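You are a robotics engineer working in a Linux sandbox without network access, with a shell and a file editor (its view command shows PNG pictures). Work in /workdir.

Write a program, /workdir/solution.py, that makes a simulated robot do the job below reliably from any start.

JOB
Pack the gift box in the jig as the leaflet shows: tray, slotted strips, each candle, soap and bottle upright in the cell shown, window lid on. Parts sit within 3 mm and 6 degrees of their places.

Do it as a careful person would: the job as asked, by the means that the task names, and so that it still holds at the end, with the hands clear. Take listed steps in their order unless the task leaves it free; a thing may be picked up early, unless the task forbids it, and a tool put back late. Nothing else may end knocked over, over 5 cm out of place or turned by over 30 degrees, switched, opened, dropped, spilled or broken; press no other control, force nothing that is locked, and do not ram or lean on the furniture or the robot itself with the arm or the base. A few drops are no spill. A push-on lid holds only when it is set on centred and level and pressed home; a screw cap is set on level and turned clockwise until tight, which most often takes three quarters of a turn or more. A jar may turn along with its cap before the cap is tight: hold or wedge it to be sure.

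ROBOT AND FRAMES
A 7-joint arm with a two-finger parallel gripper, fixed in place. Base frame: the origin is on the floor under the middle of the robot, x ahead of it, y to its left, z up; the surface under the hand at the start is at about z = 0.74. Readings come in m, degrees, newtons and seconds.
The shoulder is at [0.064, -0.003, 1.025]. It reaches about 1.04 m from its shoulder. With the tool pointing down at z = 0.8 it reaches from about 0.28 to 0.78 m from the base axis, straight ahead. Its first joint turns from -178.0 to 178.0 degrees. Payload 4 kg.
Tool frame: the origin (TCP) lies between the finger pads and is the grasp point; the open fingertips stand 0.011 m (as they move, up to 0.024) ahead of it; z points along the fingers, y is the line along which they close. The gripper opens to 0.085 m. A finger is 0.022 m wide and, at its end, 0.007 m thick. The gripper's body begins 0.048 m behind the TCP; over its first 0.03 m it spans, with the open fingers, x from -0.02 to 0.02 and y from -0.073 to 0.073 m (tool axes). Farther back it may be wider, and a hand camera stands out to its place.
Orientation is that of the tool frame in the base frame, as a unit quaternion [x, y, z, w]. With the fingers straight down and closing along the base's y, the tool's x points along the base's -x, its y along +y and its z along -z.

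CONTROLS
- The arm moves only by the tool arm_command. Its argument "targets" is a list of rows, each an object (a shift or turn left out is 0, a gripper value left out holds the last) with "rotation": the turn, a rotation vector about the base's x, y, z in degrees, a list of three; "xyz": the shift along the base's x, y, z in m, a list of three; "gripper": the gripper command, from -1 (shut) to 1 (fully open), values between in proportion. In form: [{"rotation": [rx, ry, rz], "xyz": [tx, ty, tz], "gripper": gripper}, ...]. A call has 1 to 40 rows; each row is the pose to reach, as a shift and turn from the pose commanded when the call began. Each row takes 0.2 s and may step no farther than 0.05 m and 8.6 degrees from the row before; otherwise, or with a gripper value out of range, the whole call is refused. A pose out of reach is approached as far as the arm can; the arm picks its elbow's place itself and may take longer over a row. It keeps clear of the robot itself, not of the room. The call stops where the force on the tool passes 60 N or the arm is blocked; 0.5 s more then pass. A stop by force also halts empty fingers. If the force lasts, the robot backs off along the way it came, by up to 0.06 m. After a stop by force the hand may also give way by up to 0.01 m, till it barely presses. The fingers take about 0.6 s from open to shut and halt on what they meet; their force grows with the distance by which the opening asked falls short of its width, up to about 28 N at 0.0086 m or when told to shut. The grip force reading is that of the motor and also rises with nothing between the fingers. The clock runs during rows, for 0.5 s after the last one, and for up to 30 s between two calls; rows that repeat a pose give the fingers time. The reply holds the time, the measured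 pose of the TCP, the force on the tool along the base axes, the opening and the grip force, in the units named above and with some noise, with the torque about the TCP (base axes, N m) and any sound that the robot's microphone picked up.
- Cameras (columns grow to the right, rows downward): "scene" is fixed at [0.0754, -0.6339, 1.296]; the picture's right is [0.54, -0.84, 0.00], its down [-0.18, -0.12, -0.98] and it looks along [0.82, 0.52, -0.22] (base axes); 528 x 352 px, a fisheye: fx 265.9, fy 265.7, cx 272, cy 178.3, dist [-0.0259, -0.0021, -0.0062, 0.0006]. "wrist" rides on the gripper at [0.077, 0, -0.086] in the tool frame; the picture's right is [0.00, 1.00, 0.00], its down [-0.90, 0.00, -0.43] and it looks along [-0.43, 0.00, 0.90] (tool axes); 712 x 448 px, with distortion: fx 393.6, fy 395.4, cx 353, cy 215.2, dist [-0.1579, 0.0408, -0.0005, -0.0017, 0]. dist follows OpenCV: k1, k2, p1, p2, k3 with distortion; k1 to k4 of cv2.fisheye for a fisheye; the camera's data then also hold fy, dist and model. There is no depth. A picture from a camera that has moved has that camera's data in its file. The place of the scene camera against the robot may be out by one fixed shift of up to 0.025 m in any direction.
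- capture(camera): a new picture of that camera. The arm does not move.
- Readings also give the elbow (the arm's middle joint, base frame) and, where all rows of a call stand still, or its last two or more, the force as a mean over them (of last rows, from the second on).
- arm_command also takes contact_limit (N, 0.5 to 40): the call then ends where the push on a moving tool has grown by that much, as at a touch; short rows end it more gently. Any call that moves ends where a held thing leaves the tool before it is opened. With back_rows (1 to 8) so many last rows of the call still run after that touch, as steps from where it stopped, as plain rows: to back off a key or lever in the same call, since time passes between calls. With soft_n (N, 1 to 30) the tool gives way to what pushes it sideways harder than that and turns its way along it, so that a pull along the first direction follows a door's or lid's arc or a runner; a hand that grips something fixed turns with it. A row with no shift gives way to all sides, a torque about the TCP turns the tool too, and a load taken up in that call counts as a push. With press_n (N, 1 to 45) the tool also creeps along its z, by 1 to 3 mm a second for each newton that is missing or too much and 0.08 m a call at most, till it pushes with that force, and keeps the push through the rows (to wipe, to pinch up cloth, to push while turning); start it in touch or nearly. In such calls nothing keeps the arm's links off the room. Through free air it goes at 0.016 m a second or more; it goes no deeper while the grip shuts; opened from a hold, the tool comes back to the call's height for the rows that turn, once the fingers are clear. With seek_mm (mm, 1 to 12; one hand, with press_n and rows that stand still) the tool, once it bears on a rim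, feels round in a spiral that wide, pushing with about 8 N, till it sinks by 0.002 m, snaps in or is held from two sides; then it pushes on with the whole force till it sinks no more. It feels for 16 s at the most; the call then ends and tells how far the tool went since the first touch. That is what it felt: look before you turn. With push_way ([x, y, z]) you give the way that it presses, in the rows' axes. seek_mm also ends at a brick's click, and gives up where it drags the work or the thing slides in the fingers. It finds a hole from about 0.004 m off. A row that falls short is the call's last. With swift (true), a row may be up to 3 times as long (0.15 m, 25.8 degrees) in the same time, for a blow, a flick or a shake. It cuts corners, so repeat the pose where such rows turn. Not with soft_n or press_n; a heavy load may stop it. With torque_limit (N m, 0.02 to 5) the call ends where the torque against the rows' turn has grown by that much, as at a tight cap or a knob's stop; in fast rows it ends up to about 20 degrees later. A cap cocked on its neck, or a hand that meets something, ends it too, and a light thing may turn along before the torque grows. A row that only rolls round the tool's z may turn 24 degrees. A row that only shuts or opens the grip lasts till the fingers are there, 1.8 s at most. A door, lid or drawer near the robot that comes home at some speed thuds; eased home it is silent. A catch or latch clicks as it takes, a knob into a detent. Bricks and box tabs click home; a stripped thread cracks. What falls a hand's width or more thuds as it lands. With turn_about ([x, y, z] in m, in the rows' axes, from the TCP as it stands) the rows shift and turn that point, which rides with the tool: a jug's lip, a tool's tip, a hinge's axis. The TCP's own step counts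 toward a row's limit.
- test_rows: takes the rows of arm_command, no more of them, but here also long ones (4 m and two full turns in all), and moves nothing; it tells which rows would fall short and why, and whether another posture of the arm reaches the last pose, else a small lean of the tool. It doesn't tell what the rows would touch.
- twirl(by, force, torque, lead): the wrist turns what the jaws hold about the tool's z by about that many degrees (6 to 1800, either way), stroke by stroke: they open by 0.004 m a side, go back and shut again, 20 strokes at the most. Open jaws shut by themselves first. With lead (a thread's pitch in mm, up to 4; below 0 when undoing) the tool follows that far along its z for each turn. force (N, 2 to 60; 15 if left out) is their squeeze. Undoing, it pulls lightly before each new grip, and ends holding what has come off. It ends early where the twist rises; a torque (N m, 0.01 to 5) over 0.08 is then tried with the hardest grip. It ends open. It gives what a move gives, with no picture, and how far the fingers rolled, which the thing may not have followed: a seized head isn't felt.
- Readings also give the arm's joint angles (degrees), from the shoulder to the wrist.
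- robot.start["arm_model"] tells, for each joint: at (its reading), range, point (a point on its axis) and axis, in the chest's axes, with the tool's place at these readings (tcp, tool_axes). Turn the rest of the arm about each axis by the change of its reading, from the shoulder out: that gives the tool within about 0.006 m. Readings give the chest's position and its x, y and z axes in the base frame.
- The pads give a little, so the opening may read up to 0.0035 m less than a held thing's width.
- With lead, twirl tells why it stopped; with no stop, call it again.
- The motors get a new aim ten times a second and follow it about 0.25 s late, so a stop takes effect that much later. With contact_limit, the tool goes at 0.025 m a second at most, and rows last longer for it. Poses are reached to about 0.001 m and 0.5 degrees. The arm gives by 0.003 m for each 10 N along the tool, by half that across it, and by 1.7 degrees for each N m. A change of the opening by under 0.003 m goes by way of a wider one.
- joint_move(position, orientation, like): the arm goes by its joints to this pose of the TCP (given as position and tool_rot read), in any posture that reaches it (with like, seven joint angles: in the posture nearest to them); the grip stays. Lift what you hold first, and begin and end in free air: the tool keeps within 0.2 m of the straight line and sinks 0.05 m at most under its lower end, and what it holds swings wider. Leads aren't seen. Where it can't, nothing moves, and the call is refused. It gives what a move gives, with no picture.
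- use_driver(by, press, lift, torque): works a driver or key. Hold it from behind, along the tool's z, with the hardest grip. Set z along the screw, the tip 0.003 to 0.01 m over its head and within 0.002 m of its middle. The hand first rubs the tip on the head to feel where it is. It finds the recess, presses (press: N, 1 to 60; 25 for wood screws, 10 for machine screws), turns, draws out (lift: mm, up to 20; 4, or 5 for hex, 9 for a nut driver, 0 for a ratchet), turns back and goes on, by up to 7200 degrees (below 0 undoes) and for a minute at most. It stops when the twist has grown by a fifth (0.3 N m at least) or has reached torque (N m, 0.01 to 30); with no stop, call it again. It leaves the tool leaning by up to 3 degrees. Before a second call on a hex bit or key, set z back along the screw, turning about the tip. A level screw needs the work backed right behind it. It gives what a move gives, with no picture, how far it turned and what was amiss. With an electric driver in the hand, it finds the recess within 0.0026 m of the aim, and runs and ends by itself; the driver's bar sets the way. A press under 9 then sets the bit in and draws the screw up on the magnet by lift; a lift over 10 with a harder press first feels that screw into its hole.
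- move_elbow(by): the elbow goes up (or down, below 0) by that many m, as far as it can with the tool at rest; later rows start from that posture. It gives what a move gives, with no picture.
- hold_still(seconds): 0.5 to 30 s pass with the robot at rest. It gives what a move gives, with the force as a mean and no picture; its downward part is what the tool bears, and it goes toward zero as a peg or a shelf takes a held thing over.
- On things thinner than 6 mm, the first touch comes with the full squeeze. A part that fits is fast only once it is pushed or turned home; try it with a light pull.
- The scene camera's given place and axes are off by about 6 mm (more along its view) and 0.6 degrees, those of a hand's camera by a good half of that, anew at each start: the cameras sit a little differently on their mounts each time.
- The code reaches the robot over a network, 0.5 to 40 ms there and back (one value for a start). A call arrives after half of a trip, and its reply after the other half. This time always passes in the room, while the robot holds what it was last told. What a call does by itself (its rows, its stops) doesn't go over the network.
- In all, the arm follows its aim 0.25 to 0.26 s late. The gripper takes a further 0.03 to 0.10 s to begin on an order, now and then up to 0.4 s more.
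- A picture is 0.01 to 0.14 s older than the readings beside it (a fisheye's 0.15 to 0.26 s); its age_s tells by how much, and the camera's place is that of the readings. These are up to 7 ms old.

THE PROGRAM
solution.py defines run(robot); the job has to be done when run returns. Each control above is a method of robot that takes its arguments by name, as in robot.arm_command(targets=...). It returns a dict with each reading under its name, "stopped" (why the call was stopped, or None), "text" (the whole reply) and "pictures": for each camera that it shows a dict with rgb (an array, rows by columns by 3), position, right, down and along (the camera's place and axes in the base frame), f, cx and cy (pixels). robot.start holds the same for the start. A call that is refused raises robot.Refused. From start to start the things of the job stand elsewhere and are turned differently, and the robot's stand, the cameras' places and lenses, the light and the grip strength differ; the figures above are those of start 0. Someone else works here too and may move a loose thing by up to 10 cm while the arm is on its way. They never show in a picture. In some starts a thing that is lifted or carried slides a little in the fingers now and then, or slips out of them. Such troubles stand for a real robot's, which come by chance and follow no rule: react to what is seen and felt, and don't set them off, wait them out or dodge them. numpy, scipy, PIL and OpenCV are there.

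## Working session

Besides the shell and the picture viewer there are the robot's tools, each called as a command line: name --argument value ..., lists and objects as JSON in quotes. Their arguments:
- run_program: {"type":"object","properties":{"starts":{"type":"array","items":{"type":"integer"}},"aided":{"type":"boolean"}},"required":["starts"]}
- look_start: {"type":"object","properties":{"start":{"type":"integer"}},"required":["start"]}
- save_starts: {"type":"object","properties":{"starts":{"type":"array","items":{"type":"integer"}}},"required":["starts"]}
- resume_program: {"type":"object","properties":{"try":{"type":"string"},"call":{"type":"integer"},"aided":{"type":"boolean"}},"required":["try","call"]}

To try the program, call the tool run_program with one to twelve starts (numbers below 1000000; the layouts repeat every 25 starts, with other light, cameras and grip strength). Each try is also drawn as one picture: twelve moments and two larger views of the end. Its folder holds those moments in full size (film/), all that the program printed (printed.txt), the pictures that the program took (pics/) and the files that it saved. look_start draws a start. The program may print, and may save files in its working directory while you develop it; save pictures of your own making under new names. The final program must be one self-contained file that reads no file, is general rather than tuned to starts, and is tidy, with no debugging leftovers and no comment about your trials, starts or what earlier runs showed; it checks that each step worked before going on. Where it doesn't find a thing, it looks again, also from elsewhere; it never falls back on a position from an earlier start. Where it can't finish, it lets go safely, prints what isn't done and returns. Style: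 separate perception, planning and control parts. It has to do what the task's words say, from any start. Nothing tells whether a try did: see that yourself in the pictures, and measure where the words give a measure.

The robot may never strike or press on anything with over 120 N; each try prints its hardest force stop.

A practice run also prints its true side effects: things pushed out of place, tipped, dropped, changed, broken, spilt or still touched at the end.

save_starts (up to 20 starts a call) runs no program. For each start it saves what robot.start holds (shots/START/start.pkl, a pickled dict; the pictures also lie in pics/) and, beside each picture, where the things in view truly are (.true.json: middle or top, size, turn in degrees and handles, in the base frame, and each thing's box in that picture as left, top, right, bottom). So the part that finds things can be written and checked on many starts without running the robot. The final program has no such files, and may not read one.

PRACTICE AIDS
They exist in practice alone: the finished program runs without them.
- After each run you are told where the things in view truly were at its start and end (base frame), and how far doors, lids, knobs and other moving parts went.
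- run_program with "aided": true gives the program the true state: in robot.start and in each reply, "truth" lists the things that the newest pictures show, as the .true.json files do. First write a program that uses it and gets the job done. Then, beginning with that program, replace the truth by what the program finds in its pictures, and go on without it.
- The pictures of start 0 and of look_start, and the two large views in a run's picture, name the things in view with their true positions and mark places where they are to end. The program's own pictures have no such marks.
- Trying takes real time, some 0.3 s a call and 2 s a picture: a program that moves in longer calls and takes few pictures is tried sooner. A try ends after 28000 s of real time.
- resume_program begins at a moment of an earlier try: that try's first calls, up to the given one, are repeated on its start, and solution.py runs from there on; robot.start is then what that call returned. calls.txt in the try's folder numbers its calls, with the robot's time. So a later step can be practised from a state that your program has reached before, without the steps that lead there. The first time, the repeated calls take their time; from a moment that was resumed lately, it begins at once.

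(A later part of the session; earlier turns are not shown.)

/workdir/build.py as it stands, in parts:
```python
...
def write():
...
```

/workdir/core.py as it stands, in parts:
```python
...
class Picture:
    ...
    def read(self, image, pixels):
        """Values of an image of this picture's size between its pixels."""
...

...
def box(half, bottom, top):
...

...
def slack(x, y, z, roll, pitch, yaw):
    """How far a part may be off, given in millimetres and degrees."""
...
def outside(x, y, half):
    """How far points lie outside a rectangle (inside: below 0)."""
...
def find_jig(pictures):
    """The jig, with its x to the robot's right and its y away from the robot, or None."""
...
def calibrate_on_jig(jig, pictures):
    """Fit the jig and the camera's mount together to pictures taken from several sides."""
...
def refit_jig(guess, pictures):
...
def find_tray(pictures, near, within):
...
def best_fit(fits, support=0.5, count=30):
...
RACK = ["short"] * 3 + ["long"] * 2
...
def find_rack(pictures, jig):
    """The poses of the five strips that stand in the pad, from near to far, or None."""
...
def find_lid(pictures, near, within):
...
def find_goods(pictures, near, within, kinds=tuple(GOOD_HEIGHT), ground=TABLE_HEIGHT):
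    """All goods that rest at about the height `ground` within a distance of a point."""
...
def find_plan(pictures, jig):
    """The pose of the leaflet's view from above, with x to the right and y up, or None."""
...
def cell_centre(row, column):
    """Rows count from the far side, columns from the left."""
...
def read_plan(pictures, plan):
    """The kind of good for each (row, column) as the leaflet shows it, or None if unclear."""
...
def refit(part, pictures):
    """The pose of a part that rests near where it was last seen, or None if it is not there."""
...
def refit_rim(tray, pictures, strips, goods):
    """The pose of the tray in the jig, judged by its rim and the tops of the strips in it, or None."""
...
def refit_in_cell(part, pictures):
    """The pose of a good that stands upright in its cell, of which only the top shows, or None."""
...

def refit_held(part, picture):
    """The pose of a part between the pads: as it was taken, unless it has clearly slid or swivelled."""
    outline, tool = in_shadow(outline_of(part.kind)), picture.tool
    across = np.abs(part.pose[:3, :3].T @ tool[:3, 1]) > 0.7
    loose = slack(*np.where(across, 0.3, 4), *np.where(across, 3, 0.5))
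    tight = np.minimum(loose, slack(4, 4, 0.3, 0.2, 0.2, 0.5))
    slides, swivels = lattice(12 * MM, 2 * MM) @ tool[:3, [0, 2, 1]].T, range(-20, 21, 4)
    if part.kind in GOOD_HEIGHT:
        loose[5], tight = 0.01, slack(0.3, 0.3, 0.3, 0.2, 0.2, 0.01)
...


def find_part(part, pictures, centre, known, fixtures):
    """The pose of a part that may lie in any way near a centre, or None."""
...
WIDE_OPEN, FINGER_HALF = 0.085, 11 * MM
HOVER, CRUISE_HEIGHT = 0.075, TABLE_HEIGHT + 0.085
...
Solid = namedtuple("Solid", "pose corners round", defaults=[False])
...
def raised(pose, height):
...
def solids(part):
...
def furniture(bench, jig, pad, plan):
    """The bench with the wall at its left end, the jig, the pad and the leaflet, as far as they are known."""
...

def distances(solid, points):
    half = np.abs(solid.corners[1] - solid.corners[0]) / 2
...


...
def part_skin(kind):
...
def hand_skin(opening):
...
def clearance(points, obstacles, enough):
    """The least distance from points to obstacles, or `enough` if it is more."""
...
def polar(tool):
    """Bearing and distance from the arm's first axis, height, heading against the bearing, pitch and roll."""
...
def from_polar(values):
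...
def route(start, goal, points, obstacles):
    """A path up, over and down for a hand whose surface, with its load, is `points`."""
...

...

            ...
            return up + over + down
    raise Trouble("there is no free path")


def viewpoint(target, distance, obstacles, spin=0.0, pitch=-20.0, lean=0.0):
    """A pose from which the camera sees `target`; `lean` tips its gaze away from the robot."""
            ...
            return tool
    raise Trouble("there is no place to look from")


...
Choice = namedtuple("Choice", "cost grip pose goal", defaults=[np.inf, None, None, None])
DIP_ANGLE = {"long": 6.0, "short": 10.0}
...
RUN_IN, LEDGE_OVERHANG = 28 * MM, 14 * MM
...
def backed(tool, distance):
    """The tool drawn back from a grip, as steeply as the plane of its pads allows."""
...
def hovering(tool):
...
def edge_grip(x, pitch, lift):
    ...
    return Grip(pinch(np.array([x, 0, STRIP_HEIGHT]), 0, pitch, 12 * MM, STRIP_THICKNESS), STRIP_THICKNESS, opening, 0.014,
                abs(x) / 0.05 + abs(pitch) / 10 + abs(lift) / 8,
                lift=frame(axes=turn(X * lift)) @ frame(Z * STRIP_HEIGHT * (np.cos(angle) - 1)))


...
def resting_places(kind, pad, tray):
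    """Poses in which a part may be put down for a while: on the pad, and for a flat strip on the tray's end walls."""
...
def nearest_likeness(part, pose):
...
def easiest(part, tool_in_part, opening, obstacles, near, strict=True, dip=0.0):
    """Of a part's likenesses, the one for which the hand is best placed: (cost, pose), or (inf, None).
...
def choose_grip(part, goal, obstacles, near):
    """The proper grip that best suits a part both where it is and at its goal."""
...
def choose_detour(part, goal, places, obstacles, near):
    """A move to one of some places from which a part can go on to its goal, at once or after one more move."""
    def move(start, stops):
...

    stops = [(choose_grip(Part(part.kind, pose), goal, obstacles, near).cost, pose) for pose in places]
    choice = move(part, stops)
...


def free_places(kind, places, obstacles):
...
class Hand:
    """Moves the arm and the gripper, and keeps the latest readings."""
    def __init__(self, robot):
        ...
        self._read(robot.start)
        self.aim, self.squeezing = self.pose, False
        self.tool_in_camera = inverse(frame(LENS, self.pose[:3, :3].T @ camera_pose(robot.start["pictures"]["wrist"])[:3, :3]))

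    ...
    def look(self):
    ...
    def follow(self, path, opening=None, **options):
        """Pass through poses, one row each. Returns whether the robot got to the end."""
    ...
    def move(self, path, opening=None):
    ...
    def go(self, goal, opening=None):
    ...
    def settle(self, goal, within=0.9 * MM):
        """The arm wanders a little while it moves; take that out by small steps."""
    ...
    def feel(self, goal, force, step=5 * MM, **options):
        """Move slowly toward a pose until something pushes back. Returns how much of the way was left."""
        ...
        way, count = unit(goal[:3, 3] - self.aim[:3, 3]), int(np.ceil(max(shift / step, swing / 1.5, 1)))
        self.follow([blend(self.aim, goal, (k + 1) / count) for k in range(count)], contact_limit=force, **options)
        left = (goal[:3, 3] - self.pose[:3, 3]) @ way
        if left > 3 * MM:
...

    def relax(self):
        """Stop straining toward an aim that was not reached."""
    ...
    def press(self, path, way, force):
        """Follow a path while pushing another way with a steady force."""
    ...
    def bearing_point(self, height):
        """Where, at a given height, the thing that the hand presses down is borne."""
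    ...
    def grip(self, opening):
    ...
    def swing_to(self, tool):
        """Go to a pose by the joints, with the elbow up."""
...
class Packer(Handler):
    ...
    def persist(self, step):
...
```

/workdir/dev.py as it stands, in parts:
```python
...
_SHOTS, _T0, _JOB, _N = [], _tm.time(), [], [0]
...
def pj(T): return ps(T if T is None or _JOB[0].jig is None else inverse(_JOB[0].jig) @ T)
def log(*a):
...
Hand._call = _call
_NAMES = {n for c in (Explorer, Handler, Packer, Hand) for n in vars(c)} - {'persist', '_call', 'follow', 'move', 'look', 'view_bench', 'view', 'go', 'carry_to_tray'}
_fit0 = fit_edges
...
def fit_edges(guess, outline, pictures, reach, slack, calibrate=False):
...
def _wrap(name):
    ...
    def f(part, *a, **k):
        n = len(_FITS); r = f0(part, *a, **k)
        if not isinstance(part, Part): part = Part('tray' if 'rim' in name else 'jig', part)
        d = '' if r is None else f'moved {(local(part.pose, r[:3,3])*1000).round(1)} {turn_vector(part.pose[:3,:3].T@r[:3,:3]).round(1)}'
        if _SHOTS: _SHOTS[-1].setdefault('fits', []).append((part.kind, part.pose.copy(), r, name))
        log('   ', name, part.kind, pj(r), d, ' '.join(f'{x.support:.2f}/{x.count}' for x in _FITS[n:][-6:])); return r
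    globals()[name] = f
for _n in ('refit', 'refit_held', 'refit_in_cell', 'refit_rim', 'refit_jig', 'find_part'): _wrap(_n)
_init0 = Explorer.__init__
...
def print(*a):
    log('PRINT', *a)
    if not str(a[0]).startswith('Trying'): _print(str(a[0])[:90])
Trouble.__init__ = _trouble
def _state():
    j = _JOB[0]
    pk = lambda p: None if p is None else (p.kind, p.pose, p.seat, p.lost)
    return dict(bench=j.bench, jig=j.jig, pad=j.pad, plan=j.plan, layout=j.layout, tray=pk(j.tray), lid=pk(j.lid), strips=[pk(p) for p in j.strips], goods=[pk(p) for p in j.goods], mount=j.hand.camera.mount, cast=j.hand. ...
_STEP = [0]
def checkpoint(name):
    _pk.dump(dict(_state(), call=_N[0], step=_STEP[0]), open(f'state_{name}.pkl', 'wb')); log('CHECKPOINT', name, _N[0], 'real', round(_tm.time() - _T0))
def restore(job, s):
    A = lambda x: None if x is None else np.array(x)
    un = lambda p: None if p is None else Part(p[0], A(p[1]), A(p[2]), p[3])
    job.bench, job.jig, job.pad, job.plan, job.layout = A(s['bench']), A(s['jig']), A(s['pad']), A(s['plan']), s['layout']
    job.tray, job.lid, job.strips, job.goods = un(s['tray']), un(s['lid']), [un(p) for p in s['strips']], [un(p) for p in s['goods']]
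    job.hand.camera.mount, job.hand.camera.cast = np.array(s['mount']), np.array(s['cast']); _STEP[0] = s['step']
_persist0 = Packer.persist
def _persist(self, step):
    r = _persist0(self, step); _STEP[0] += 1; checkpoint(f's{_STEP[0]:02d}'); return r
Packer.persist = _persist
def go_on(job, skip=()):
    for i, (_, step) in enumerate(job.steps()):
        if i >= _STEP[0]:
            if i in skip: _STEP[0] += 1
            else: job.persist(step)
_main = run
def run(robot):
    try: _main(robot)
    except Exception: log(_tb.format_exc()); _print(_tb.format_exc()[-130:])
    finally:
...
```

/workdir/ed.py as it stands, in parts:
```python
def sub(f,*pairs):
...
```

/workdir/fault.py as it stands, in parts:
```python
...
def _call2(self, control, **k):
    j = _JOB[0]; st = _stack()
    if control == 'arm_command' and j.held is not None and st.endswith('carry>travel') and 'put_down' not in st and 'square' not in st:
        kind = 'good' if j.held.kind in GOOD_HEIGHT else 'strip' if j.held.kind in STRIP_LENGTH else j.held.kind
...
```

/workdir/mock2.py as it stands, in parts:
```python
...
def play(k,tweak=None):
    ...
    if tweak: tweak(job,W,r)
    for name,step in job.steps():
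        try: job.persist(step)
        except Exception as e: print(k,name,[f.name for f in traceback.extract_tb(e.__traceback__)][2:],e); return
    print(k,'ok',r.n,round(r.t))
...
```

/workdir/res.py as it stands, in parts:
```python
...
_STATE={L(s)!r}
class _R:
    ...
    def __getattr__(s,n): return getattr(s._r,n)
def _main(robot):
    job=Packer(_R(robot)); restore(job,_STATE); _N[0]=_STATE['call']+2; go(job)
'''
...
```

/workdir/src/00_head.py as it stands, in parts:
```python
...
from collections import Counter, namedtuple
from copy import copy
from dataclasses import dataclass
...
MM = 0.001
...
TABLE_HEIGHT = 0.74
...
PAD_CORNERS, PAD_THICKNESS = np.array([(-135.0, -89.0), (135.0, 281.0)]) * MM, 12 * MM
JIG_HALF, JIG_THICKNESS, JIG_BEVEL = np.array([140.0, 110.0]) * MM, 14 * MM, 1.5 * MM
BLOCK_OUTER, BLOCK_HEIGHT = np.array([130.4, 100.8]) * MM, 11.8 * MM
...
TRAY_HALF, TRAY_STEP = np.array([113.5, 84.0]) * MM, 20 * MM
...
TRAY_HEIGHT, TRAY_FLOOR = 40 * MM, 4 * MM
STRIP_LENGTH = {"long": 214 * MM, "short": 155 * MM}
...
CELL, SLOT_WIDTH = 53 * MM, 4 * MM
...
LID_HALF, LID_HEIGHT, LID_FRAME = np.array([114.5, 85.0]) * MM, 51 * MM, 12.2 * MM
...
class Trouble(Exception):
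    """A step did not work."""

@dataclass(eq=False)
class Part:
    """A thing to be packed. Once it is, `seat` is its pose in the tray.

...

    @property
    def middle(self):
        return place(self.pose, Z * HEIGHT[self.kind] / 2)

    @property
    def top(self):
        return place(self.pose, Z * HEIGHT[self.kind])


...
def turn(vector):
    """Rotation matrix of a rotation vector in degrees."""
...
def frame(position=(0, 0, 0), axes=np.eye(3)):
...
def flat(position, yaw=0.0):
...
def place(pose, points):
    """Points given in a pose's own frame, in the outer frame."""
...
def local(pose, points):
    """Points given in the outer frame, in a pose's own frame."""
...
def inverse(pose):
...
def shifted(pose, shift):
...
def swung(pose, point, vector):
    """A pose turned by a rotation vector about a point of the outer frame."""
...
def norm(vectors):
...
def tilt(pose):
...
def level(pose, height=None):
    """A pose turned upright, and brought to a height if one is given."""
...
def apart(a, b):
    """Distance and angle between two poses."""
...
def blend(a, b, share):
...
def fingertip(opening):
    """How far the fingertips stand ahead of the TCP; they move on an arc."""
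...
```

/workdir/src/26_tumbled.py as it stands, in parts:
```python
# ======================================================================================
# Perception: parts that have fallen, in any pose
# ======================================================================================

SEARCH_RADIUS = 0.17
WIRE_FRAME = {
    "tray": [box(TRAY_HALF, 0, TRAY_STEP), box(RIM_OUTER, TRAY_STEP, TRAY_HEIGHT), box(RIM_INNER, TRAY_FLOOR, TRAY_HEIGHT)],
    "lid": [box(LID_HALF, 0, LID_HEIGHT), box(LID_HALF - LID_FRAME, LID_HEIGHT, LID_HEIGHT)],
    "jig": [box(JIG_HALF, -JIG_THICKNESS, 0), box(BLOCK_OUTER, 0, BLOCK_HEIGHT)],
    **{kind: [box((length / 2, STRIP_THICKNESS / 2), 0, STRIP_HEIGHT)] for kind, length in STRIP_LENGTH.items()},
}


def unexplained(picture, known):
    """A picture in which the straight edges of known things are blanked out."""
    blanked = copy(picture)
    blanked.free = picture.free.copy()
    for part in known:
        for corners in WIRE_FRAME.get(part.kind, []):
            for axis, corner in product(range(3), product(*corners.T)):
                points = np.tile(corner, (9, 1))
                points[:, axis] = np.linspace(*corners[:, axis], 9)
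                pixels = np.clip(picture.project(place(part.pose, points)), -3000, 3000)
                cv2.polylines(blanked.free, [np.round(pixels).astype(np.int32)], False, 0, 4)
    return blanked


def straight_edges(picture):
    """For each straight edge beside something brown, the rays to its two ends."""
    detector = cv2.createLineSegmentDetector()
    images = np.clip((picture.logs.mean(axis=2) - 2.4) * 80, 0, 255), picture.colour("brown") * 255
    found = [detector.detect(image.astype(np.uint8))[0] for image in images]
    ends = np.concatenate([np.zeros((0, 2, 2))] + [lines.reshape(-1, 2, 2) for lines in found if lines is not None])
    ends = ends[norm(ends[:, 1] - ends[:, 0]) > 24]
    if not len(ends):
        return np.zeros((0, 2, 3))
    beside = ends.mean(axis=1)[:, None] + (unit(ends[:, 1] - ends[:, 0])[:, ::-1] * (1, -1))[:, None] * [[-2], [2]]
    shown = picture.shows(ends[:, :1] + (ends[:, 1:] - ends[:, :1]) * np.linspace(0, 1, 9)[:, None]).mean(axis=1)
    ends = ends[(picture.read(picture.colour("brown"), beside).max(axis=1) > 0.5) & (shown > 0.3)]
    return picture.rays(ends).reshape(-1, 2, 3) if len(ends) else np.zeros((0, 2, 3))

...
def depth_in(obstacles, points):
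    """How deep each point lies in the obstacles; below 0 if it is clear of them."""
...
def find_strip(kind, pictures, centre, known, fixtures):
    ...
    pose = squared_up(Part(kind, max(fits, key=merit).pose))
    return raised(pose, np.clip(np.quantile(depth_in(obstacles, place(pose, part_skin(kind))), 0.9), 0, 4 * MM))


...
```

```bash
cd /workdir && python3 - <<'E'
from ed import *
U='/workdir/src/26_tumbled.py'
sub(U,'''    return raised(pose, np.clip(np.quantile(depth_in(obstacles, place(pose, part_skin(kind))), 0.9), 0, 4 * MM))''',
'''    sunk = np.quantile(depth_in(obstacles, place(pose, part_skin(kind))), 0.9)
    return raised(pose, np.clip(sunk, 0, 4 * MM)) if tilt(pose) > 45 else pose''')
sub(L,'''    stops = [(choose_grip(Part(part.kind, pose), goal, obstacles, near).cost, pose) for pose in places]''',
'''    stops = [(choose_grip(Part(part.kind, pose), goal, obstacles, near).cost + tilt(pose) / 15, pose) for pose in places]''',
'abs(lift) / 8,','(lift / 15) ** 2,')
sub(C,'''        self.follow([blend(self.aim, goal, (k + 1) / count) for k in range(count)], contact_limit=force, **options)
''','''        self.touched = not self.follow([blend(self.aim, goal, (k + 1) / count) for k in range(count)], contact_limit=force, **options)
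''','self.aim, self.squeezing = self.pose, False','self.aim, self.squeezing, self.touched = self.pose, False, False')
open(J,'w').write('''# ======================================================================================
# The job: looking round
# ======================================================================================

BENCH_VIEWS = [(0.04, -0.07), (0.14, 0.12), (0.38, 0.10), (0.36, -0.07)]
SEARCH_SPOTS = list(product((-0.42, -0.2, 0.02, 0.24, 0.46), (-0.13, 0.09)))
ROUND_VIEWS = [{"spin": 80, "pitch": 12}, {"spin": 0, "pitch": -30}, {"spin": -80, "pitch": 12}]


class Explorer:
    """Moves about without touching anything, and keeps what is known about the bench."""

    def __init__(self, robot):
        self.hand = Hand(robot)
        self.bench = self.jig = self.pad = self.plan = self.layout = self.tray = self.tray_home = self.lid = None
        self.strips, self.goods = [], []
        self.held = self.in_hand = None

    def parts(self, but=None):
        return [part for part in [self.tray, self.lid] + self.strips + self.goods if part not in (None, but, self.held)]

    def fixtures(self):
        return furniture(self.bench, self.jig, self.pad, self.plan)

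    def obstacles(self, but=None):
        return self.fixtures() + [solid for part in self.parts(but) if not part.lost for solid in solids(part)]

    def travel(self, goal, opening=None):
        points = hand_skin(max(opening or 0, self.hand.opening))
        if self.held:
            points = np.concatenate([points, place(self.in_hand, part_skin(self.held.kind))])
        self.hand.move(route(self.hand.aim, goal, points, self.obstacles()), opening)

    def view(self, target, distance, **way):
        self.travel(viewpoint(target, distance, self.obstacles(), **way), None if self.held else WIDE_OPEN)
        return self.hand.look()

    def view_bench(self, x, y, distance, **way):
        return self.view(place(self.bench, (x, y, 0)), distance, **way)

    def view_round(self, target, distance):
        """Pictures of a place from up to three sides, beginning with the nearest."""
        pictures = []
        for way in ROUND_VIEWS[::1 if polar(self.hand.aim)[3] > 0 else -1]:
            try:
                pictures.append(self.view(target, distance, **way))
            except OutOfReach:
                continue
        return pictures

    def locate_jig(self):
        """Find the jig, and calibrate the camera on it from afar and from close by."""
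        for azimuth in (30, 0, 60, 15, 45):
            self.hand.swing_to(from_polar((azimuth, 0.58, 1.15, 0, -25, 0)))
            pictures = [self.hand.look()]
            self.bench = find_jig(pictures)
            if self.bench is None:
                continue
            pictures += self.view_round(self.bench[:3, 3], 0.36)
            pictures += self.view_round(place(self.bench, (-0.07, -0.045, 0)), 0.20)
            fit = calibrate_on_jig(self.bench, pictures)
            if fit.support > 0.5:
                self.bench = self.jig = fit.pose
                return
        raise Trouble("the jig was not found")

    def read_leaflet(self):
        for x, distance, spin in ((0.11, 0.29, -80), (0.06, 0.30, -50), (0.16, 0.27, -100), (0.1, 0.36, 0)):
            pictures = [self.view(place(self.bench, (x, 0.23, 0.025)), distance, spin=spin, pitch=-15, lean=30)]
            self.plan = find_plan(pictures, self.bench)
            self.layout = None if self.plan is None else read_plan(pictures, self.plan)
            if self.layout:
                return
        raise Trouble("the leaflet could not be read")

    def locate_rack_and_lid(self):
        for shift in (0.0, 0.05, -0.05):
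            pictures = [self.view_bench(-0.33, y + shift, distance) for y, distance in ((0.17, 0.45), (-0.06, 0.33))]
            rack, lid = find_rack(pictures, self.bench), find_lid(pictures, place(self.bench, (-0.33, 0.15, 0)), 0.25)
            if rack and lid:
                self.strips, self.lid = [Part(kind, pose) for kind, pose in zip(RACK, rack)], Part("lid", lid.pose)
                self.pad = level(rack[2], TABLE_HEIGHT + PAD_THICKNESS)
                return
        raise Trouble("the strips or the lid were not found")

    def locate_tray_and_goods(self):
        pictures = []
        for shift in (0.0, 0.06, -0.06):
            pictures += [self.view_bench(x + shift, y - shift / 2, 0.44) for x, y in BENCH_VIEWS]
            tray = find_tray(pictures, place(self.bench, (0.3, 0.1, 0)), 0.3)
            self.goods = find_goods(pictures, place(self.bench, (0.18, -0.02, 0)), 0.45)
            if tray and len(self.goods) >= len(self.layout):
                break
        if not tray:
            raise Trouble("the tray was not found")
        self.tray, self.tray_home = Part("tray", tray.pose), tray.pose

    def spot(self, part):
        """Look for a part from where the hand is. Returns whether it is still about where it was."""
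        fresh, part.fresh = part.fresh, False
        before, pose = part.pose, None if fresh and tilt(part.pose) > 10 else refit(part, [self.hand.look()])
        if pose is None:
            part.lost = not fresh
            return fresh
        part.pose = nearest_likeness(Part(part.kind, pose), before)
        shift, swing = apart(part.pose, before)
        return shift < 12 * MM and swing < 15

    def seek(self, part):
        """Look for a lost part, first about where it was and then all over the bench, and confirm it from close by."""
        known = [other for other in self.parts(part) if not other.lost] + [Part("jig", self.jig)]
        last = np.array([*part.middle[:2], TABLE_HEIGHT + 0.03])
        spots = sorted((place(self.bench, (x, y, 0.015)) for x, y in SEARCH_SPOTS), key=lambda spot: norm(spot - last))
        for centre in [last] + spots:
            for distance in (0.39, 0.28):
                pictures = self.view_round(centre, distance)
                pose = find_part(part, pictures, centre, known, self.fixtures()) if len(pictures) > 1 else None
                if pose is None:
                    break
                centre = Part(part.kind, pose).middle
            else:
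                part.pose, part.lost, part.fresh = pose, False, True
                return
        raise Trouble(f"the {part.name} was not found")

    def measure_jig(self):
        """The jig is loose. Find it again, and return the picture of it."""
        picture = self.view(self.jig[:3, 3], 0.28, spin=polar(self.hand.aim)[3])
        pose = refit_jig(self.jig, [picture])
        if pose is None:
            pose = find_jig(self.view_round(self.jig[:3, 3], 0.45))
            if pose is None:
                raise Trouble("the jig was not seen")
            self.jig = pose
            picture = self.view(self.jig[:3, 3], 0.28)
            pose = refit_jig(self.jig, [picture])
        self.jig = self.jig if pose is None else pose
        return picture

    def in_jig(self, pose):
        return norm(local(self.jig, pose[:3, 3])[:2]) < 4.5 * MM and pose[2, 3] < self.jig[2, 3] + 6 * MM and tilt(pose) < 2

    def measure_tray(self):
        """Measure the jig and the tray in it, and return the picture of them."""
        picture = self.measure_jig()
        pose = refit(Part("tray", self.jig), [picture])
        if pose is None or not self.in_jig(pose):
            self.tray.lost, self.tray.seat = True, None
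            raise Trouble("the tray does not sit in the jig")
        self.move_tray(level(pose, self.jig[2, 3]))
        return picture

    def track_tray(self, picture):
        """Correct the tray's pose from a picture taken close above it. Returns whether it was seen."""
        covers = [good for good in self.goods if good.seat is not None and good is not self.held]
        if self.held in self.goods:
            covers.append(Part(self.held.kind, picture.tool @ self.in_hand))
        pose = refit_rim(self.tray.pose, [picture], [strip for strip in self.strips if strip.seat is not None], covers)
        if pose is not None:
            self.move_tray(pose)
        return pose is not None

    def move_tray(self, pose):
        self.tray.pose = pose
        for part in self.parts():
            if part.seat is not None:
                part.pose = pose @ part.seat


# ======================================================================================
# The job: taking things and putting them down
# ======================================================================================

DIP, DIP_GAP = 10 * MM, {"long": 1.0 * MM, "short": 1.8 * MM}
CIRCLE = np.array([turn(Z * angle) @ X for angle in range(0, 360, 45)])


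class Handler(Explorer):
    """Takes parts, carries them and fits them in."""

    def __init__(self, robot):
        super().__init__(robot)
        self.grip = None

    def holding(self):
        return self.hand.squeezing and 0.55 * self.grip.width < self.hand.opening < self.grip.approach - 3 * MM

    def carrying(self, pose):
        """The pose of the tool that brings the held part to a pose."""
        return pose @ inverse(self.in_hand)

    def places_for(self, part):
        if part is self.tray:
            return [self.tray_home]
        return free_places(part.kind, resting_places(part.kind, self.pad, self.tray.pose), self.obstacles(but=part))

    def fetch(self, part, goal, aside=False):
        """Take a part so that it can go to its goal; if need be, or if asked, put it `aside` first."""
        for _ in range(6):
            if part.lost:
                self.seek(part)
            obstacles = self.obstacles(but=part)
            choice = Choice() if aside else choose_grip(part, goal, obstacles, self.hand.aim)
            detour = choice.grip is None
            if detour:
                choice = choose_detour(part, goal, self.places_for(part), obstacles, self.hand.aim)
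            if choice.grip is None:
                part.lost = True
                raise Trouble(f"there is no way to grasp the {part.name}")
            part.pose = choice.pose
            self.travel(hovering(part.pose @ choice.grip.lift @ choice.grip.tool), choice.grip.approach)
            if self.spot(part):
                self.take(part, choice.grip)
                if detour:
                    self.put_down([choice.goal])
                if aside or not detour:
                    return
        raise Trouble(f"the {part.name} could not be taken")

    def take(self, part, grip):
        """From above a part, close the fingers on it."""
        hand, tool = self.hand, part.pose @ grip.lift @ grip.tool
        hand.go(backed(tool, RUN_IN), grip.approach)
        if hand.feel(backed(tool, -grip.deeper), 4.0) > grip.deeper + 5 * MM:
            part.lost = part.seat is None
            raise Trouble(f"the fingers met something on their way to the {part.name}")
        if hand.touched:
            hand.go(backed(hand.pose, fingertip(grip.width) - fingertip(grip.approach) + 0.3 * MM))
        else:
            hand.settle(backed(tool, -grip.deeper), 2.0 * MM)
        slip = local(tool, hand.pose[:3, 3]) * (1, 0, 1)
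        hand.grip(0.0)
        self.held, self.in_hand, self.grip = part, shifted(inverse(grip.tool), -slip), grip
        if not self.holding():
            raise Trouble(f"the fingers missed the {part.name}")

    def bring(self, goals, dip=0.0):
        """Bring the held part over the easiest of some goals. Returns the likeness of that goal which it is to take."""
        options = [easiest(Part(self.held.kind, goal), inverse(self.in_hand), self.grip.release, self.obstacles(), self.hand.aim,
                           strict=False, dip=dip) for goal in goals]
        _, goal = min(options, key=lambda option: option[0], default=(np.inf, None))
        if goal is None:
            raise Trouble(f"the hand cannot bring the {self.held.name} to its place")
        self.travel(self.carrying(raised(goal, HOVER)))
        return goal

    def carry(self, goal):
        """Bring the held part over its goal and see how it sits in the fingers. Returns that goal and the picture."""
        kind, hand = self.held.kind, self.hand
        goal, picture = self.bring([goal], DIP_ANGLE.get(kind, 0.0)), hand.look()
        self.in_hand = inverse(hand.pose) @ refit_held(Part(kind, hand.pose @ self.in_hand), picture)
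        return goal, picture

    def carry_to_tray(self, seat):
        """Bring the held part over a seat in the tray, which may have moved. Returns its goal."""
        goal, picture = self.carry(self.tray.pose @ seat)
        place_in_tray = inverse(self.tray.pose) @ goal
        if not self.track_tray(picture):
            self.measure_tray()
            goal, picture = self.carry(self.tray.pose @ seat)
            place_in_tray = inverse(self.tray.pose) @ goal
            self.track_tray(picture)
        return self.tray.pose @ place_in_tray

    def release(self):
        self.hand.grip(self.grip.release)
        self.held.pose, self.held = self.hand.pose @ self.in_hand, None
        self.hand.go(raised(self.hand.aim, HOVER))

    def put_down(self, places):
        """Put the held part down for a while. A strip is pressed onto its support, so that it rests squarely."""
        hand, part = self.hand, self.held
        part.seat, goal = None, self.bring(places)
        hand.go(self.carrying(raised(goal, 0.035)))
        if part.kind in STRIP_LENGTH:
            hand.feel(self.carrying(raised(goal, -0.012)), 10.0, soft_n=1.0)
            hand.settle(shifted(self.carrying(goal), Z * (hand.pose[2, 3] - self.carrying(goal)[2, 3] + 0.5 * MM)), 1.2 * MM)
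            self.in_hand = inverse(self.carrying(goal))  @ goal
        else:
            hand.feel(self.carrying(raised(goal, -0.015)), 3.0, step=7 * MM)
        self.release()
        if part.kind in STRIP_LENGTH:
            part.pose, part.fresh = raised(part.pose, goal[2, 3] - part.pose[2, 3]), tilt(goal) > 45
        part.lost = part in (self.tray, self.lid)

    def set_down(self, goal):
        """From just above it, stand the held part exactly at its goal."""
        hand, tool = self.hand, self.carrying(goal)
        if hand.feel(raised(tool, 4 * MM), 3.0, step=10 * MM) > 12 * MM:
            raise Trouble(f"the {self.held.name} met something on its way down")
        if hand.touched:
            tool = raised(tool, hand.pose[2, 3] - tool[2, 3])
        for _ in range(3):
            hand.settle(raised(tool, 3.5 * MM), 1.2 * MM)
            hand.feel(raised(tool, -6 * MM), 2.0, step=5 * MM)
            if norm(hand.pose[:2, 3] - tool[:2, 3]) < 1.2 * MM:
                break

    def nudge(self, part, goal):
        """Shift a part by a few millimetres."""
        choice = choose_grip(part, goal, self.obstacles(but=part), self.hand.aim)
        if choice.grip is None:
            return
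        goal, part.pose = goal @ inverse(nearest_likeness(part, goal)) @ choice.pose, choice.pose
        self.travel(hovering(part.pose @ choice.grip.tool), choice.grip.approach)
        self.take(part, choice.grip)
        self.set_down(goal)
        self.release()

    def lower_onto(self, goal, entry, force):
        """Lower the held tray or lid into a close fit that begins `entry` above its goal, and press it home.

        Where a side catches, the torque tells which one, and the part is slid off that edge.
        """
        hand, tool = self.hand, self.carrying(goal)
        half, sense = (LID_HALF, 1) if self.held is self.lid else (TRAY_HALF, -1)
        hand.go(raised(tool, entry + 5 * MM))
        hand.settle(raised(tool, entry + 5 * MM), 0.8 * MM)
        if hand.feel(raised(tool, entry - 8 * MM), 2.0, step=6 * MM) > 16 * MM:
            raise Trouble(f"something lies under the {self.held.name}")
        for _ in range(7):
            if hand.pose[2, 3] > tool[2, 3] + entry - 6 * MM:
                hand.press([hand.aim] * 4, -Z, 3.5)
            if hand.pose[2, 3] < tool[2, 3] + entry - 6 * MM:
                hand.feel(raised(hand.aim, tool[2, 3] - 8 * MM - hand.aim[2, 3]), force, step=6 * MM, soft_n=1.0)
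                if hand.pose[2, 3] < tool[2, 3] + 4 * MM:
                    return
                break
            share = local(goal, hand.bearing_point(goal[2, 3] + entry))[:2] / half
            step = goal[:3, :2] @ (sense * np.sign(share) * (np.abs(share) > 0.75 * np.abs(share).max())) * 0.6 * MM
            if norm((hand.pose[:3, 3] + 3 * step - tool[:3, 3])[:2]) > 6 * MM:
                break
            hand.press([shifted(hand.aim, k * step) for k in (1, 2, 3, 3)], -Z, 2.0)
        raise Trouble(f"the {self.held.name} does not go in")

    def slot_in(self, goal):
        """Dip one end of the held strip, keep it against the wall, lower the other end and push both home."""
        hand, kind, along, across = self.hand, self.held.kind, goal[:3, 0], goal[:3, 1]
        end, angle = X * STRIP_LENGTH[kind] / 2, DIP_ANGLE[kind]
        for gap in DIP_GAP[kind] + np.array([0, 0.8, 1.6, 3.5]) * MM:
            on_rim = shifted(goal, Z * (TRAY_HEIGHT - TRAY_FLOOR) - along * gap)
            tipped = swung(on_rim, place(on_rim, end), across * angle)
            above, dipped = (self.carrying(tipped @ frame(Z * height)) for height in (4 * MM, -DIP))
            hand.go(above)
            hand.settle(above)
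            if hand.feel(dipped, 3.0, step=7 * MM) < 3 * MM:
                break
        else:
            raise Trouble("the strip's first end missed its place")
        wiggle = (0, 0, 1.5, 3, 1.5, 0, -1.5, -3, -1.5, 0) if kind == "long" else (0, 0, 0)
        hand.press([shifted(hand.aim, across * side * MM) for side in wiggle], along, 1.6)
        if (hand.pose[:3, 3] - dipped[:3, 3]) @ along > 12 * MM:
            raise Trouble("the strip did not meet the wall")
        against, rim = hand.aim, place(hand.aim @ self.in_hand, end + Z * DIP)
        for yaw in (0.0, 0.55, -0.55):
            aimed = swung(against, rim, Z * yaw)
            hand.press([swung(aimed, rim, -across * angle * share) for share in np.linspace(0.1, 1, 7)], along, 1.6)
            if abs(hand.moment @ across) < 0.35:
                break
            hand.go(against)
        else:
            hand.go(shifted(against, -along * 4 * MM))
            raise Trouble("the strip's second end missed its place")
        hand.go(shifted(hand.aim, -along * 1.6 * MM))
        self.push_home(self.carrying(goal)[2, 3])

    def push_home(self, height):
        """Push the held strip down, giving way sideways; where it catches on a slot's mouth, rub it round."""
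        hand = self.hand
        for radius in (1.3 * MM, 2.2 * MM, 3 * MM, None):
            hand.feel(raised(hand.aim, height - hand.aim[2, 3] - 6 * MM), 10.0, soft_n=1.0)
            if not self.holding():
                raise Trouble("the strip slipped")
            if hand.pose[2, 3] < height + 5 * MM:
                return
            if radius:
                caught = hand.pose
                for part in np.split(CIRCLE * radius, 4):
                    hand.press([frame((*(caught[:3, 3] + offset)[:2], hand.aim[2, 3]), caught[:3, :3]) for offset in part], -Z, 3.0)
                    if hand.pose[2, 3] < caught[2, 3] - 3 * MM:
                        break
        raise Trouble("the strip did not go down")

    def back_off(self):
        """After a mishap, get the hand back into free air."""
        hand, part = self.hand, self.held
        hand.relax()
        if part and not self.holding():
            now = hand.pose @ self.in_hand
            part.pose = blend(now, part.pose, min(0.5, 0.12 / max(apart(now, part.pose)[0], MM)))
            part.lost, part.seat, self.held = True, None, None
            if hand.opening > 1.5 * MM:
                hand.grip(self.grip.approach)
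        if hand.pose[2, 3] < CRUISE_HEIGHT + 0.04:
            hand.feel(backed(hand.aim, 0.04), 15.0, step=10 * MM, soft_n=1.0)
            hand.aim = hand.pose

    def let_go(self):
        """Before giving up, set down whatever the hand holds, if need be right where it is."""
        self.back_off()
        if not self.held:
            return
        try:
            self.put_down(self.places_for(self.held))
        except Trouble:
            if self.held:
                self.hand.feel(raised(self.hand.aim, TABLE_HEIGHT - self.hand.aim[2, 3]), 3.0, step=10 * MM)
                self.release()


# ======================================================================================
# The job: the steps of the leaflet
# ======================================================================================

STRIP_SEATS = ([("long", frame((0, y * CELL, TRAY_FLOOR))) for y in (0.5, -0.5)]
               + [("short", flat((x * CELL, 0, TRAY_FLOOR), 90)) for x in (-1, 0, 1)])
CELL_SEATS = {cell: frame(cell_centre(*cell) + Z * TRAY_FLOOR) for cell in product(range(3), range(4))}
LID_SEAT = frame(Z * TRAY_STEP)
SETBACKS = 8


def misplacement(pose, goal, half=(0.0, 0.0)):
    """How far the worst corner of a part lies beside its place."""
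    corners = np.array(list(product((-half[0], half[0]), (-half[1], half[1]), [0.0])))
    return norm((place(pose, corners) - place(goal, corners))[:, :2]).max()


def occupant(parts, seat):
    return next((part for part in parts if part and part.seat is not None and np.allclose(part.seat, seat)), None)


class Packer(Handler):
    """Each step checks its result, and is taken up again whenever that result does not hold."""

    def __init__(self, robot):
        super().__init__(robot)
        self.centred = self.checked = False

    def pending(self):
        """The name and the action of each step that is still to do, in their order."""
        steps = [("finding the jig", self.jig is not None, self.locate_jig),
                 ("reading the leaflet", self.layout, self.read_leaflet),
                 ("finding the strips and the lid", self.lid, self.locate_rack_and_lid),
                 ("finding the tray and the goods", self.tray, self.locate_tray_and_goods),
                 ("putting the tray into the jig", occupant([self.tray], frame()), self.pack_tray)]
        steps += [(f"setting in strip {index + 1}", occupant(self.strips, seat), partial(self.pack_strip, kind, seat))
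                  for index, (kind, seat) in enumerate(STRIP_SEATS)]
        steps += [("centring the tray", self.centred, self.centre_tray)]
        steps += [(f"filling row {cell[0] + 1}, column {cell[1] + 1}", occupant(self.goods, seat), partial(self.pack_good, cell))
                  for cell, seat in CELL_SEATS.items()]
        steps += [("checking the goods", self.checked, self.check_goods),
                  ("putting the lid on", occupant([self.lid], LID_SEAT), self.pack_lid)]
        return [(name, action) for name, done, action in steps if not done]

    def recover(self):
        """After a mishap: empty the hand, find what has gone astray, and clear the jig."""
        self.back_off()
        self.checked = False
        if self.held:
            self.put_down(self.places_for(self.held))
        if self.tray is None:
            return
        for part in self.parts():
            if part.lost and part in self.goods and sum(good.kind == part.kind for good in self.goods) > 4:
                self.goods.remove(part)
            elif part.lost:
                self.seek(part)
        if self.tray.seat is None:
            self.centred = False
            self.tray.seat = frame() if self.in_jig(self.tray.pose) else None
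        for part, seat in ((self.lid, LID_SEAT), (self.tray, frame())):
            if part.seat is None and clearance(place(part.pose, part_skin(part.kind)), [room_above(self.jig)], 1.0) < 0:
                self.fetch(part, self.jig @ seat, aside=True)
        if self.tray.seat is not None:
            self.measure_tray()

    def pack_tray(self):
        self.measure_jig()
        self.fetch(self.tray, self.jig)
        self.lower_onto(self.carry(self.jig)[0], BLOCK_HEIGHT, 5.0)
        self.release()
        self.measure_tray()
        self.tray.seat = frame()

    def pack_strip(self, kind, seat):
        strip = next(strip for strip in reversed(self.strips) if strip.kind == kind and strip.seat is None)
        self.fetch(strip, self.tray.pose @ seat)
        self.slot_in(self.carry_to_tray(seat))
        strip.seat = seat
        self.release()

    def centre_tray(self):
        """The tray has some play between the jig's blocks."""
        for nudges_left in (2, 1, 0):
            self.measure_tray()
            if not nudges_left or misplacement(self.tray.pose, self.jig, TRAY_HALF - CELL / 2) < 1.5 * MM:
                break
            self.nudge(self.tray, self.jig)
        self.centred = True

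    def choose_good(self, kind, goal):
        """A good that is lost or lies on the tray goes first, and otherwise the handiest."""
        def cost(good):
            if good.lost or outside(*local(self.tray.pose, good.middle)[:2], JIG_HALF) < 0:
                return -1
            return choose_grip(good, goal, self.obstacles(but=good), self.hand.aim).cost

        if not any(good.kind == kind and good.seat is None for good in self.goods):
            self.goods.append(Part(kind, self.bench @ frame(X * 0.3), lost=True))
        return min((good for good in self.goods if good.kind == kind and good.seat is None), key=cost)

    def pack_good(self, cell):
        seat = CELL_SEATS[cell]
        good = self.choose_good(self.layout[cell], self.tray.pose @ seat)
        self.fetch(good, self.tray.pose @ seat)
        goal = self.carry_to_tray(seat)
        if self.hand.feel(self.carrying(raised(goal, TRAY_HEIGHT + 6 * MM)), 3.0, step=10 * MM) > 5 * MM:
            raise Trouble(f"something lies in the {good.name}'s way")
        self.set_down(goal)
        good.seat = seat
        self.release()
        self.centre_good(good, self.hand.look())

    def centre_good(self, good, picture):
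        """Measure a packed good against its cell, and shift it until it stands in the middle."""
        for nudges_left in (3, 2, 1, 0):
            self.track_tray(picture)
            goal = self.tray.pose @ good.seat
            pose = refit_in_cell(Part(good.kind, goal), [picture])
            if pose is None:
                good.lost, good.seat = True, None
                raise Trouble(f"the {good.name} does not stand in its cell")
            good.pose = pose
            if not nudges_left or misplacement(pose, goal) < 1.7 * MM:
                return
            self.nudge(good, goal)
            picture = self.hand.look()

    def check_goods(self):
        picture = self.measure_tray()
        doubtful = []
        for seat in CELL_SEATS.values():
            good, goal = occupant(self.goods, seat), self.tray.pose @ seat
            pose = refit_in_cell(Part(good.kind, goal), [picture])
            if pose is None or misplacement(pose, goal) > 2.3 * MM:
                doubtful.append(good)
        for good in doubtful:
            self.centre_good(good, self.view(good.top, 0.18))
        self.checked = True

    def pack_lid(self):
        self.fetch(self.lid, self.tray.pose @ LID_SEAT)
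        goal, _ = self.carry(self.tray.pose @ LID_SEAT)
        self.lower_onto(goal, TRAY_HEIGHT - TRAY_STEP, 11.0)
        self.release()
        pose = refit_seated_lid(goal, [self.view(self.lid.top, 0.28, spin=polar(self.hand.aim)[3])])
        if pose is None or misplacement(pose, goal) > 4 * MM:
            self.lid.lost = True
            raise Trouble("the lid does not sit on the tray")
        self.lid.seat = LID_SEAT


def run(robot):
    packer, setbacks, upset = Packer(robot), Counter(), False
    while pending := packer.pending():
        name, action = pending[0]
        try:
            packer.recover() if upset else action()
            upset = False
        except Trouble as trouble:
            setbacks[name], upset = setbacks[name] + 1, True
            print(f"Setback while {name}: {trouble}.")
            if setbacks[name] > SETBACKS:
                with suppress(Trouble):
                    packer.let_go()
                print(f"Stopped. Not done: {'; '.join(name for name, _ in pending)}.")
                return
    print("The gift box is packed.")
''')
sub(H,'from copy import copy','from contextlib import suppress\nfrom copy import copy','''

@dataclass''','''

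class OutOfReach(Trouble):
    """The arm cannot get to where it should."""


@dataclass''','''    @property
    def middle(self):''','''    @property
    def name(self):
        return f"{self.kind} strip" if self.kind in STRIP_LENGTH else self.kind

    @property
    def middle(self):''')
sub(L,'raise Trouble("there is no free path")','raise OutOfReach("there is no free path")','raise Trouble("there is no place','raise OutOfReach("there is no place',
'def distances(solid','''def room_above(jig):
    return Solid(jig, box(JIG_HALF + 0.01, -JIG_THICKNESS, 0.2))


def distances(solid''')
sub(K,'def refit_held','''def refit_seated_lid(goal, pictures):
    """The pose of the lid if it shows level and at the height of its goal, or None."""
    fit = best_fit([fit_edges(goal, lid_outline, pictures, 4 * MM, slack(3, 3, 1, 0.3, 0.3, 1))], support=0.45)
    return None if fit is None else fit.pose


def refit_held''')
sub(J,'''            hand.settle(shifted(self.carrying(goal), Z * (hand.pose[2, 3] - self.carrying(goal)[2, 3] + 0.5 * MM)), 1.2 * MM)
            self.in_hand = inverse(self.carrying(goal))  @ goal
''','''            tool = self.carrying(goal)
            hand.settle(raised(tool, hand.pose[2, 3] - tool[2, 3] + 0.5 * MM), 1.2 * MM)
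''')
# ---- dev tools
s=open('dev.py').read()
i=s.index('def _state():'); j=s.index('_main = run')
s=s[:i]+'''def _state():
    j = _JOB[0]
    pk = lambda p: None if p is None else (p.kind, p.pose, p.seat, p.lost, p.fresh)
    return dict(bench=j.bench, jig=j.jig, pad=j.pad, plan=j.plan, layout=j.layout, tray=pk(j.tray), lid=pk(j.lid), strips=[pk(p) for p in j.strips], goods=[pk(p) for p in j.goods], mount=j.hand.camera.mount, cast=j.hand.camera.cast, home=j.tray_home, centred=j.centred, checked=j.checked)
_STEP = [0]
def checkpoint(name):
    _pk.dump(dict(_state(), call=_N[0], step=_STEP[0]), open(f'state_{name}.pkl', 'wb')); log('CHECKPOINT', name, _N[0], 'real', round(_tm.time() - _T0))
def restore(job, s):
    A = lambda x: None if x is None else np.array(x)
    un = lambda p: None if p is None else Part(p[0], A(p[1]), A(p[2]), *p[3:])
    job.bench, job.jig, job.pad, job.plan, job.layout = A(s['bench']), A(s['jig']), A(s['pad']), A(s['plan']), s['layout']
    job.tray, job.lid, job.strips, job.goods = un(s['tray']), un(s['lid']), [un(p) for p in s['strips']], [un(p) for p in s['goods']]
    job.hand.camera.mount, job.hand.camera.cast = np.array(s['mount']), np.array(s['cast']); _STEP[0] = s['step']
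    job.tray_home, job.centred, job.checked = A(s.get('home')), s.get('centred', s['step'] > 10), s.get('checked', False)
    if s['step'] > 4 and 'home' not in s: job.tray.seat = frame()
_UNTIL = [None]
class _Stop(Exception): pass
_pending0 = Packer.pending
def _pending(self):
    r = _pending0(self); n = 25 - len(r)
    if n > _STEP[0]: _STEP[0] = n; checkpoint(f's{n:02d}')
    if _UNTIL[0] and n >= _UNTIL[0] and not self.held: raise _Stop
    return r
Packer.pending = _pending
'''+s[j:]
s=s.replace("    except Exception: log(","    except _Stop: pass\n    except Exception: log(").replace("startswith('Trying')","startswith('Setback')").replace("{'persist', ","{'pending', 'view_round', ")
s=s.replace("'refit_jig', 'find_part'): _wrap","'refit_jig', 'find_part', 'refit_seated_lid'): _wrap").replace("Part('tray' if 'rim' in name else 'jig', part)","Part('tray' if 'rim' in name else 'lid' if 'lid' in name else 'jig', part)")
s=s.replace("        if _SHOTS: _SHOTS[-1].setdefault","        if name == 'find_part': _SHOTS[-1].update(state=_pk.loads(_pk.dumps(_state())), mid=a[1], npic=len(a[0]), kind=part.kind)\n        if _SHOTS: _SHOTS[-1].setdefault")
s+='''
_take0 = Handler.take
def _take(self, part, grip):
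    log('TAKE', part.kind, pj(part.pose), f'tilt {tilt(part.pose):.0f} w{grip.width*1000:.0f}/{grip.approach*1000:.0f} lift{tilt(grip.lift):.0f} slant{180-tilt(part.pose@grip.lift@grip.tool):.0f}'); _take0(self, part, grip)
Handler.take = _take
'''
open('dev.py','w').write(s)
sub('fault.py',"st.endswith('carry>travel') and 'put_down' not in st and 'square' not in st","st.endswith('carry>bring>travel')")
sub('res.py','''def _main(robot):
    job=Packer(_R(robot)); restore(job,_STATE); _N[0]=_STATE['call']+2; go(job)''','''_run0=_main
def _main(robot):
    global Packer
    job=Packer(_R(robot)); restore(job,_STATE); _N[0]=_STATE['call']+2
    Packer=lambda robot: job
    go(job) if 'go' in globals() else _run0(robot)''')
sub('mock2.py','''    for name,step in job.steps():
        try: job.persist(step)
''','''    c.refit_seated_lid=lambda g,_:g
    while job.pending():
        name,step=job.pending()[0]
        try: step()
''')
E
python3 mock2.py 0 1 2 3 4 5 6 7 8 9 10 11 12 > v/o1.txt 2>&1 & sleep 2; python3 mock2.py 13 14 15 16 17 18 19 20 21 22 23 24 > v/o2.txt 2>&1; wait; cat v/o1.txt v/o2.txt | cut -c1-200 | tr '\n' '|'
```

```text
0 filling row 1, column 1 ['carry_to_tray', 'track_tray'] 'NoneType' object has no attribute 'tool'|1 filling row 1, column 1 ['carry_to_tray', 'track_tray'] 'NoneType' object has no attribute 'tool'|2 filling row 1, column 1 ['carry_to_tray', 'track_tray'] 'NoneType' object has no attribute 'tool'|3 filling row 1, column 1 ['carry_to_tray', 'track_tray'] 'NoneType' object has no attribute 'tool'|4 filling row 1, column 1 ['carry_to_tray', 'track_tray'] 'NoneType' object has no attribute 'tool'|5 filling row 1, column 1 ['carry_to_tray', 'track_tray'] 'NoneType' object has no attribute 'tool'|6 filling row 1, column 1 ['carry_to_tray', 'track_tray']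 'NoneType' object has no attribute 'tool'|7 filling row 1, column 1 ['carry_to_tray', 'track_tray'] 'NoneType' object has no attribute 'tool'|8 filling row 1, column 1 ['carry_to_tray', 'track_tray'] 'NoneType' object has no attribute 'tool'|9 filling row 1, column 1 ['carry_to_tray', 'track_tray'] 'NoneType' object has no attribute 'tool'|10 filling row 1, column 1 ['carry_to_tray', 'track_tray'] 'NoneType' object has no attribute 'tool'|11 filling row 1, column 1 ['carry_to_tray', 'track_tray'] 'NoneType' object has no attribute 'tool'|12 filling row 1, column 1 ['carry_to_tray', 'track_tray'] 'NoneType' object has no attribute 'tool'|13 filling row 1, column 1 ['carry_to_tray', 'track_tray'] 'NoneType' object has no attribute 'tool'|14 filling row 1, column 1 ['carry_to_tray', 'track_tray'] 'NoneType' object has no attribute 'tool'|15 filling row 1, column 1 ['carry_to_tray', 'track_tray'] 'NoneType' object has no attribute 'tool'|16 filling row 1, column 1 ['carry_to_tray', 'track_tray'] 'NoneType' object has no attribute 'tool'|17 filling row 1, column 1 ['carry_to_tray', 'track_tray'] 'NoneType' object has no attribute 'tool'|18 filling row 1, column 1 ['carry_to_tray', 'track_tray'] 'NoneType' object has no attribute 'tool'|19 filling row 1, column 1 ['carry_to_tray', 'track_tray'] 'NoneType' object has no attribute 'tool'|20 filling row 1, column 1 ['carry_to_tray', 'track_tray'] 'NoneType' object has no attribute 'tool'|21 filling row 1, column 1 ['carry_to_tray', 'track_tray'] 'NoneType' object has no attribute 'tool'|22 filling row 1, column 1 ['carry_to_tray', 'track_tray'] 'NoneType' object has no attribute 'tool'|23 filling row 1, column 1 ['carry_to_tray', 'track_tray'] 'NoneType' object has no attribute 'tool'|24 filling row 1, column 1 ['carry_to_tray',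 'track_tray'] 'NoneType' object has no attribute 'tool'|
```

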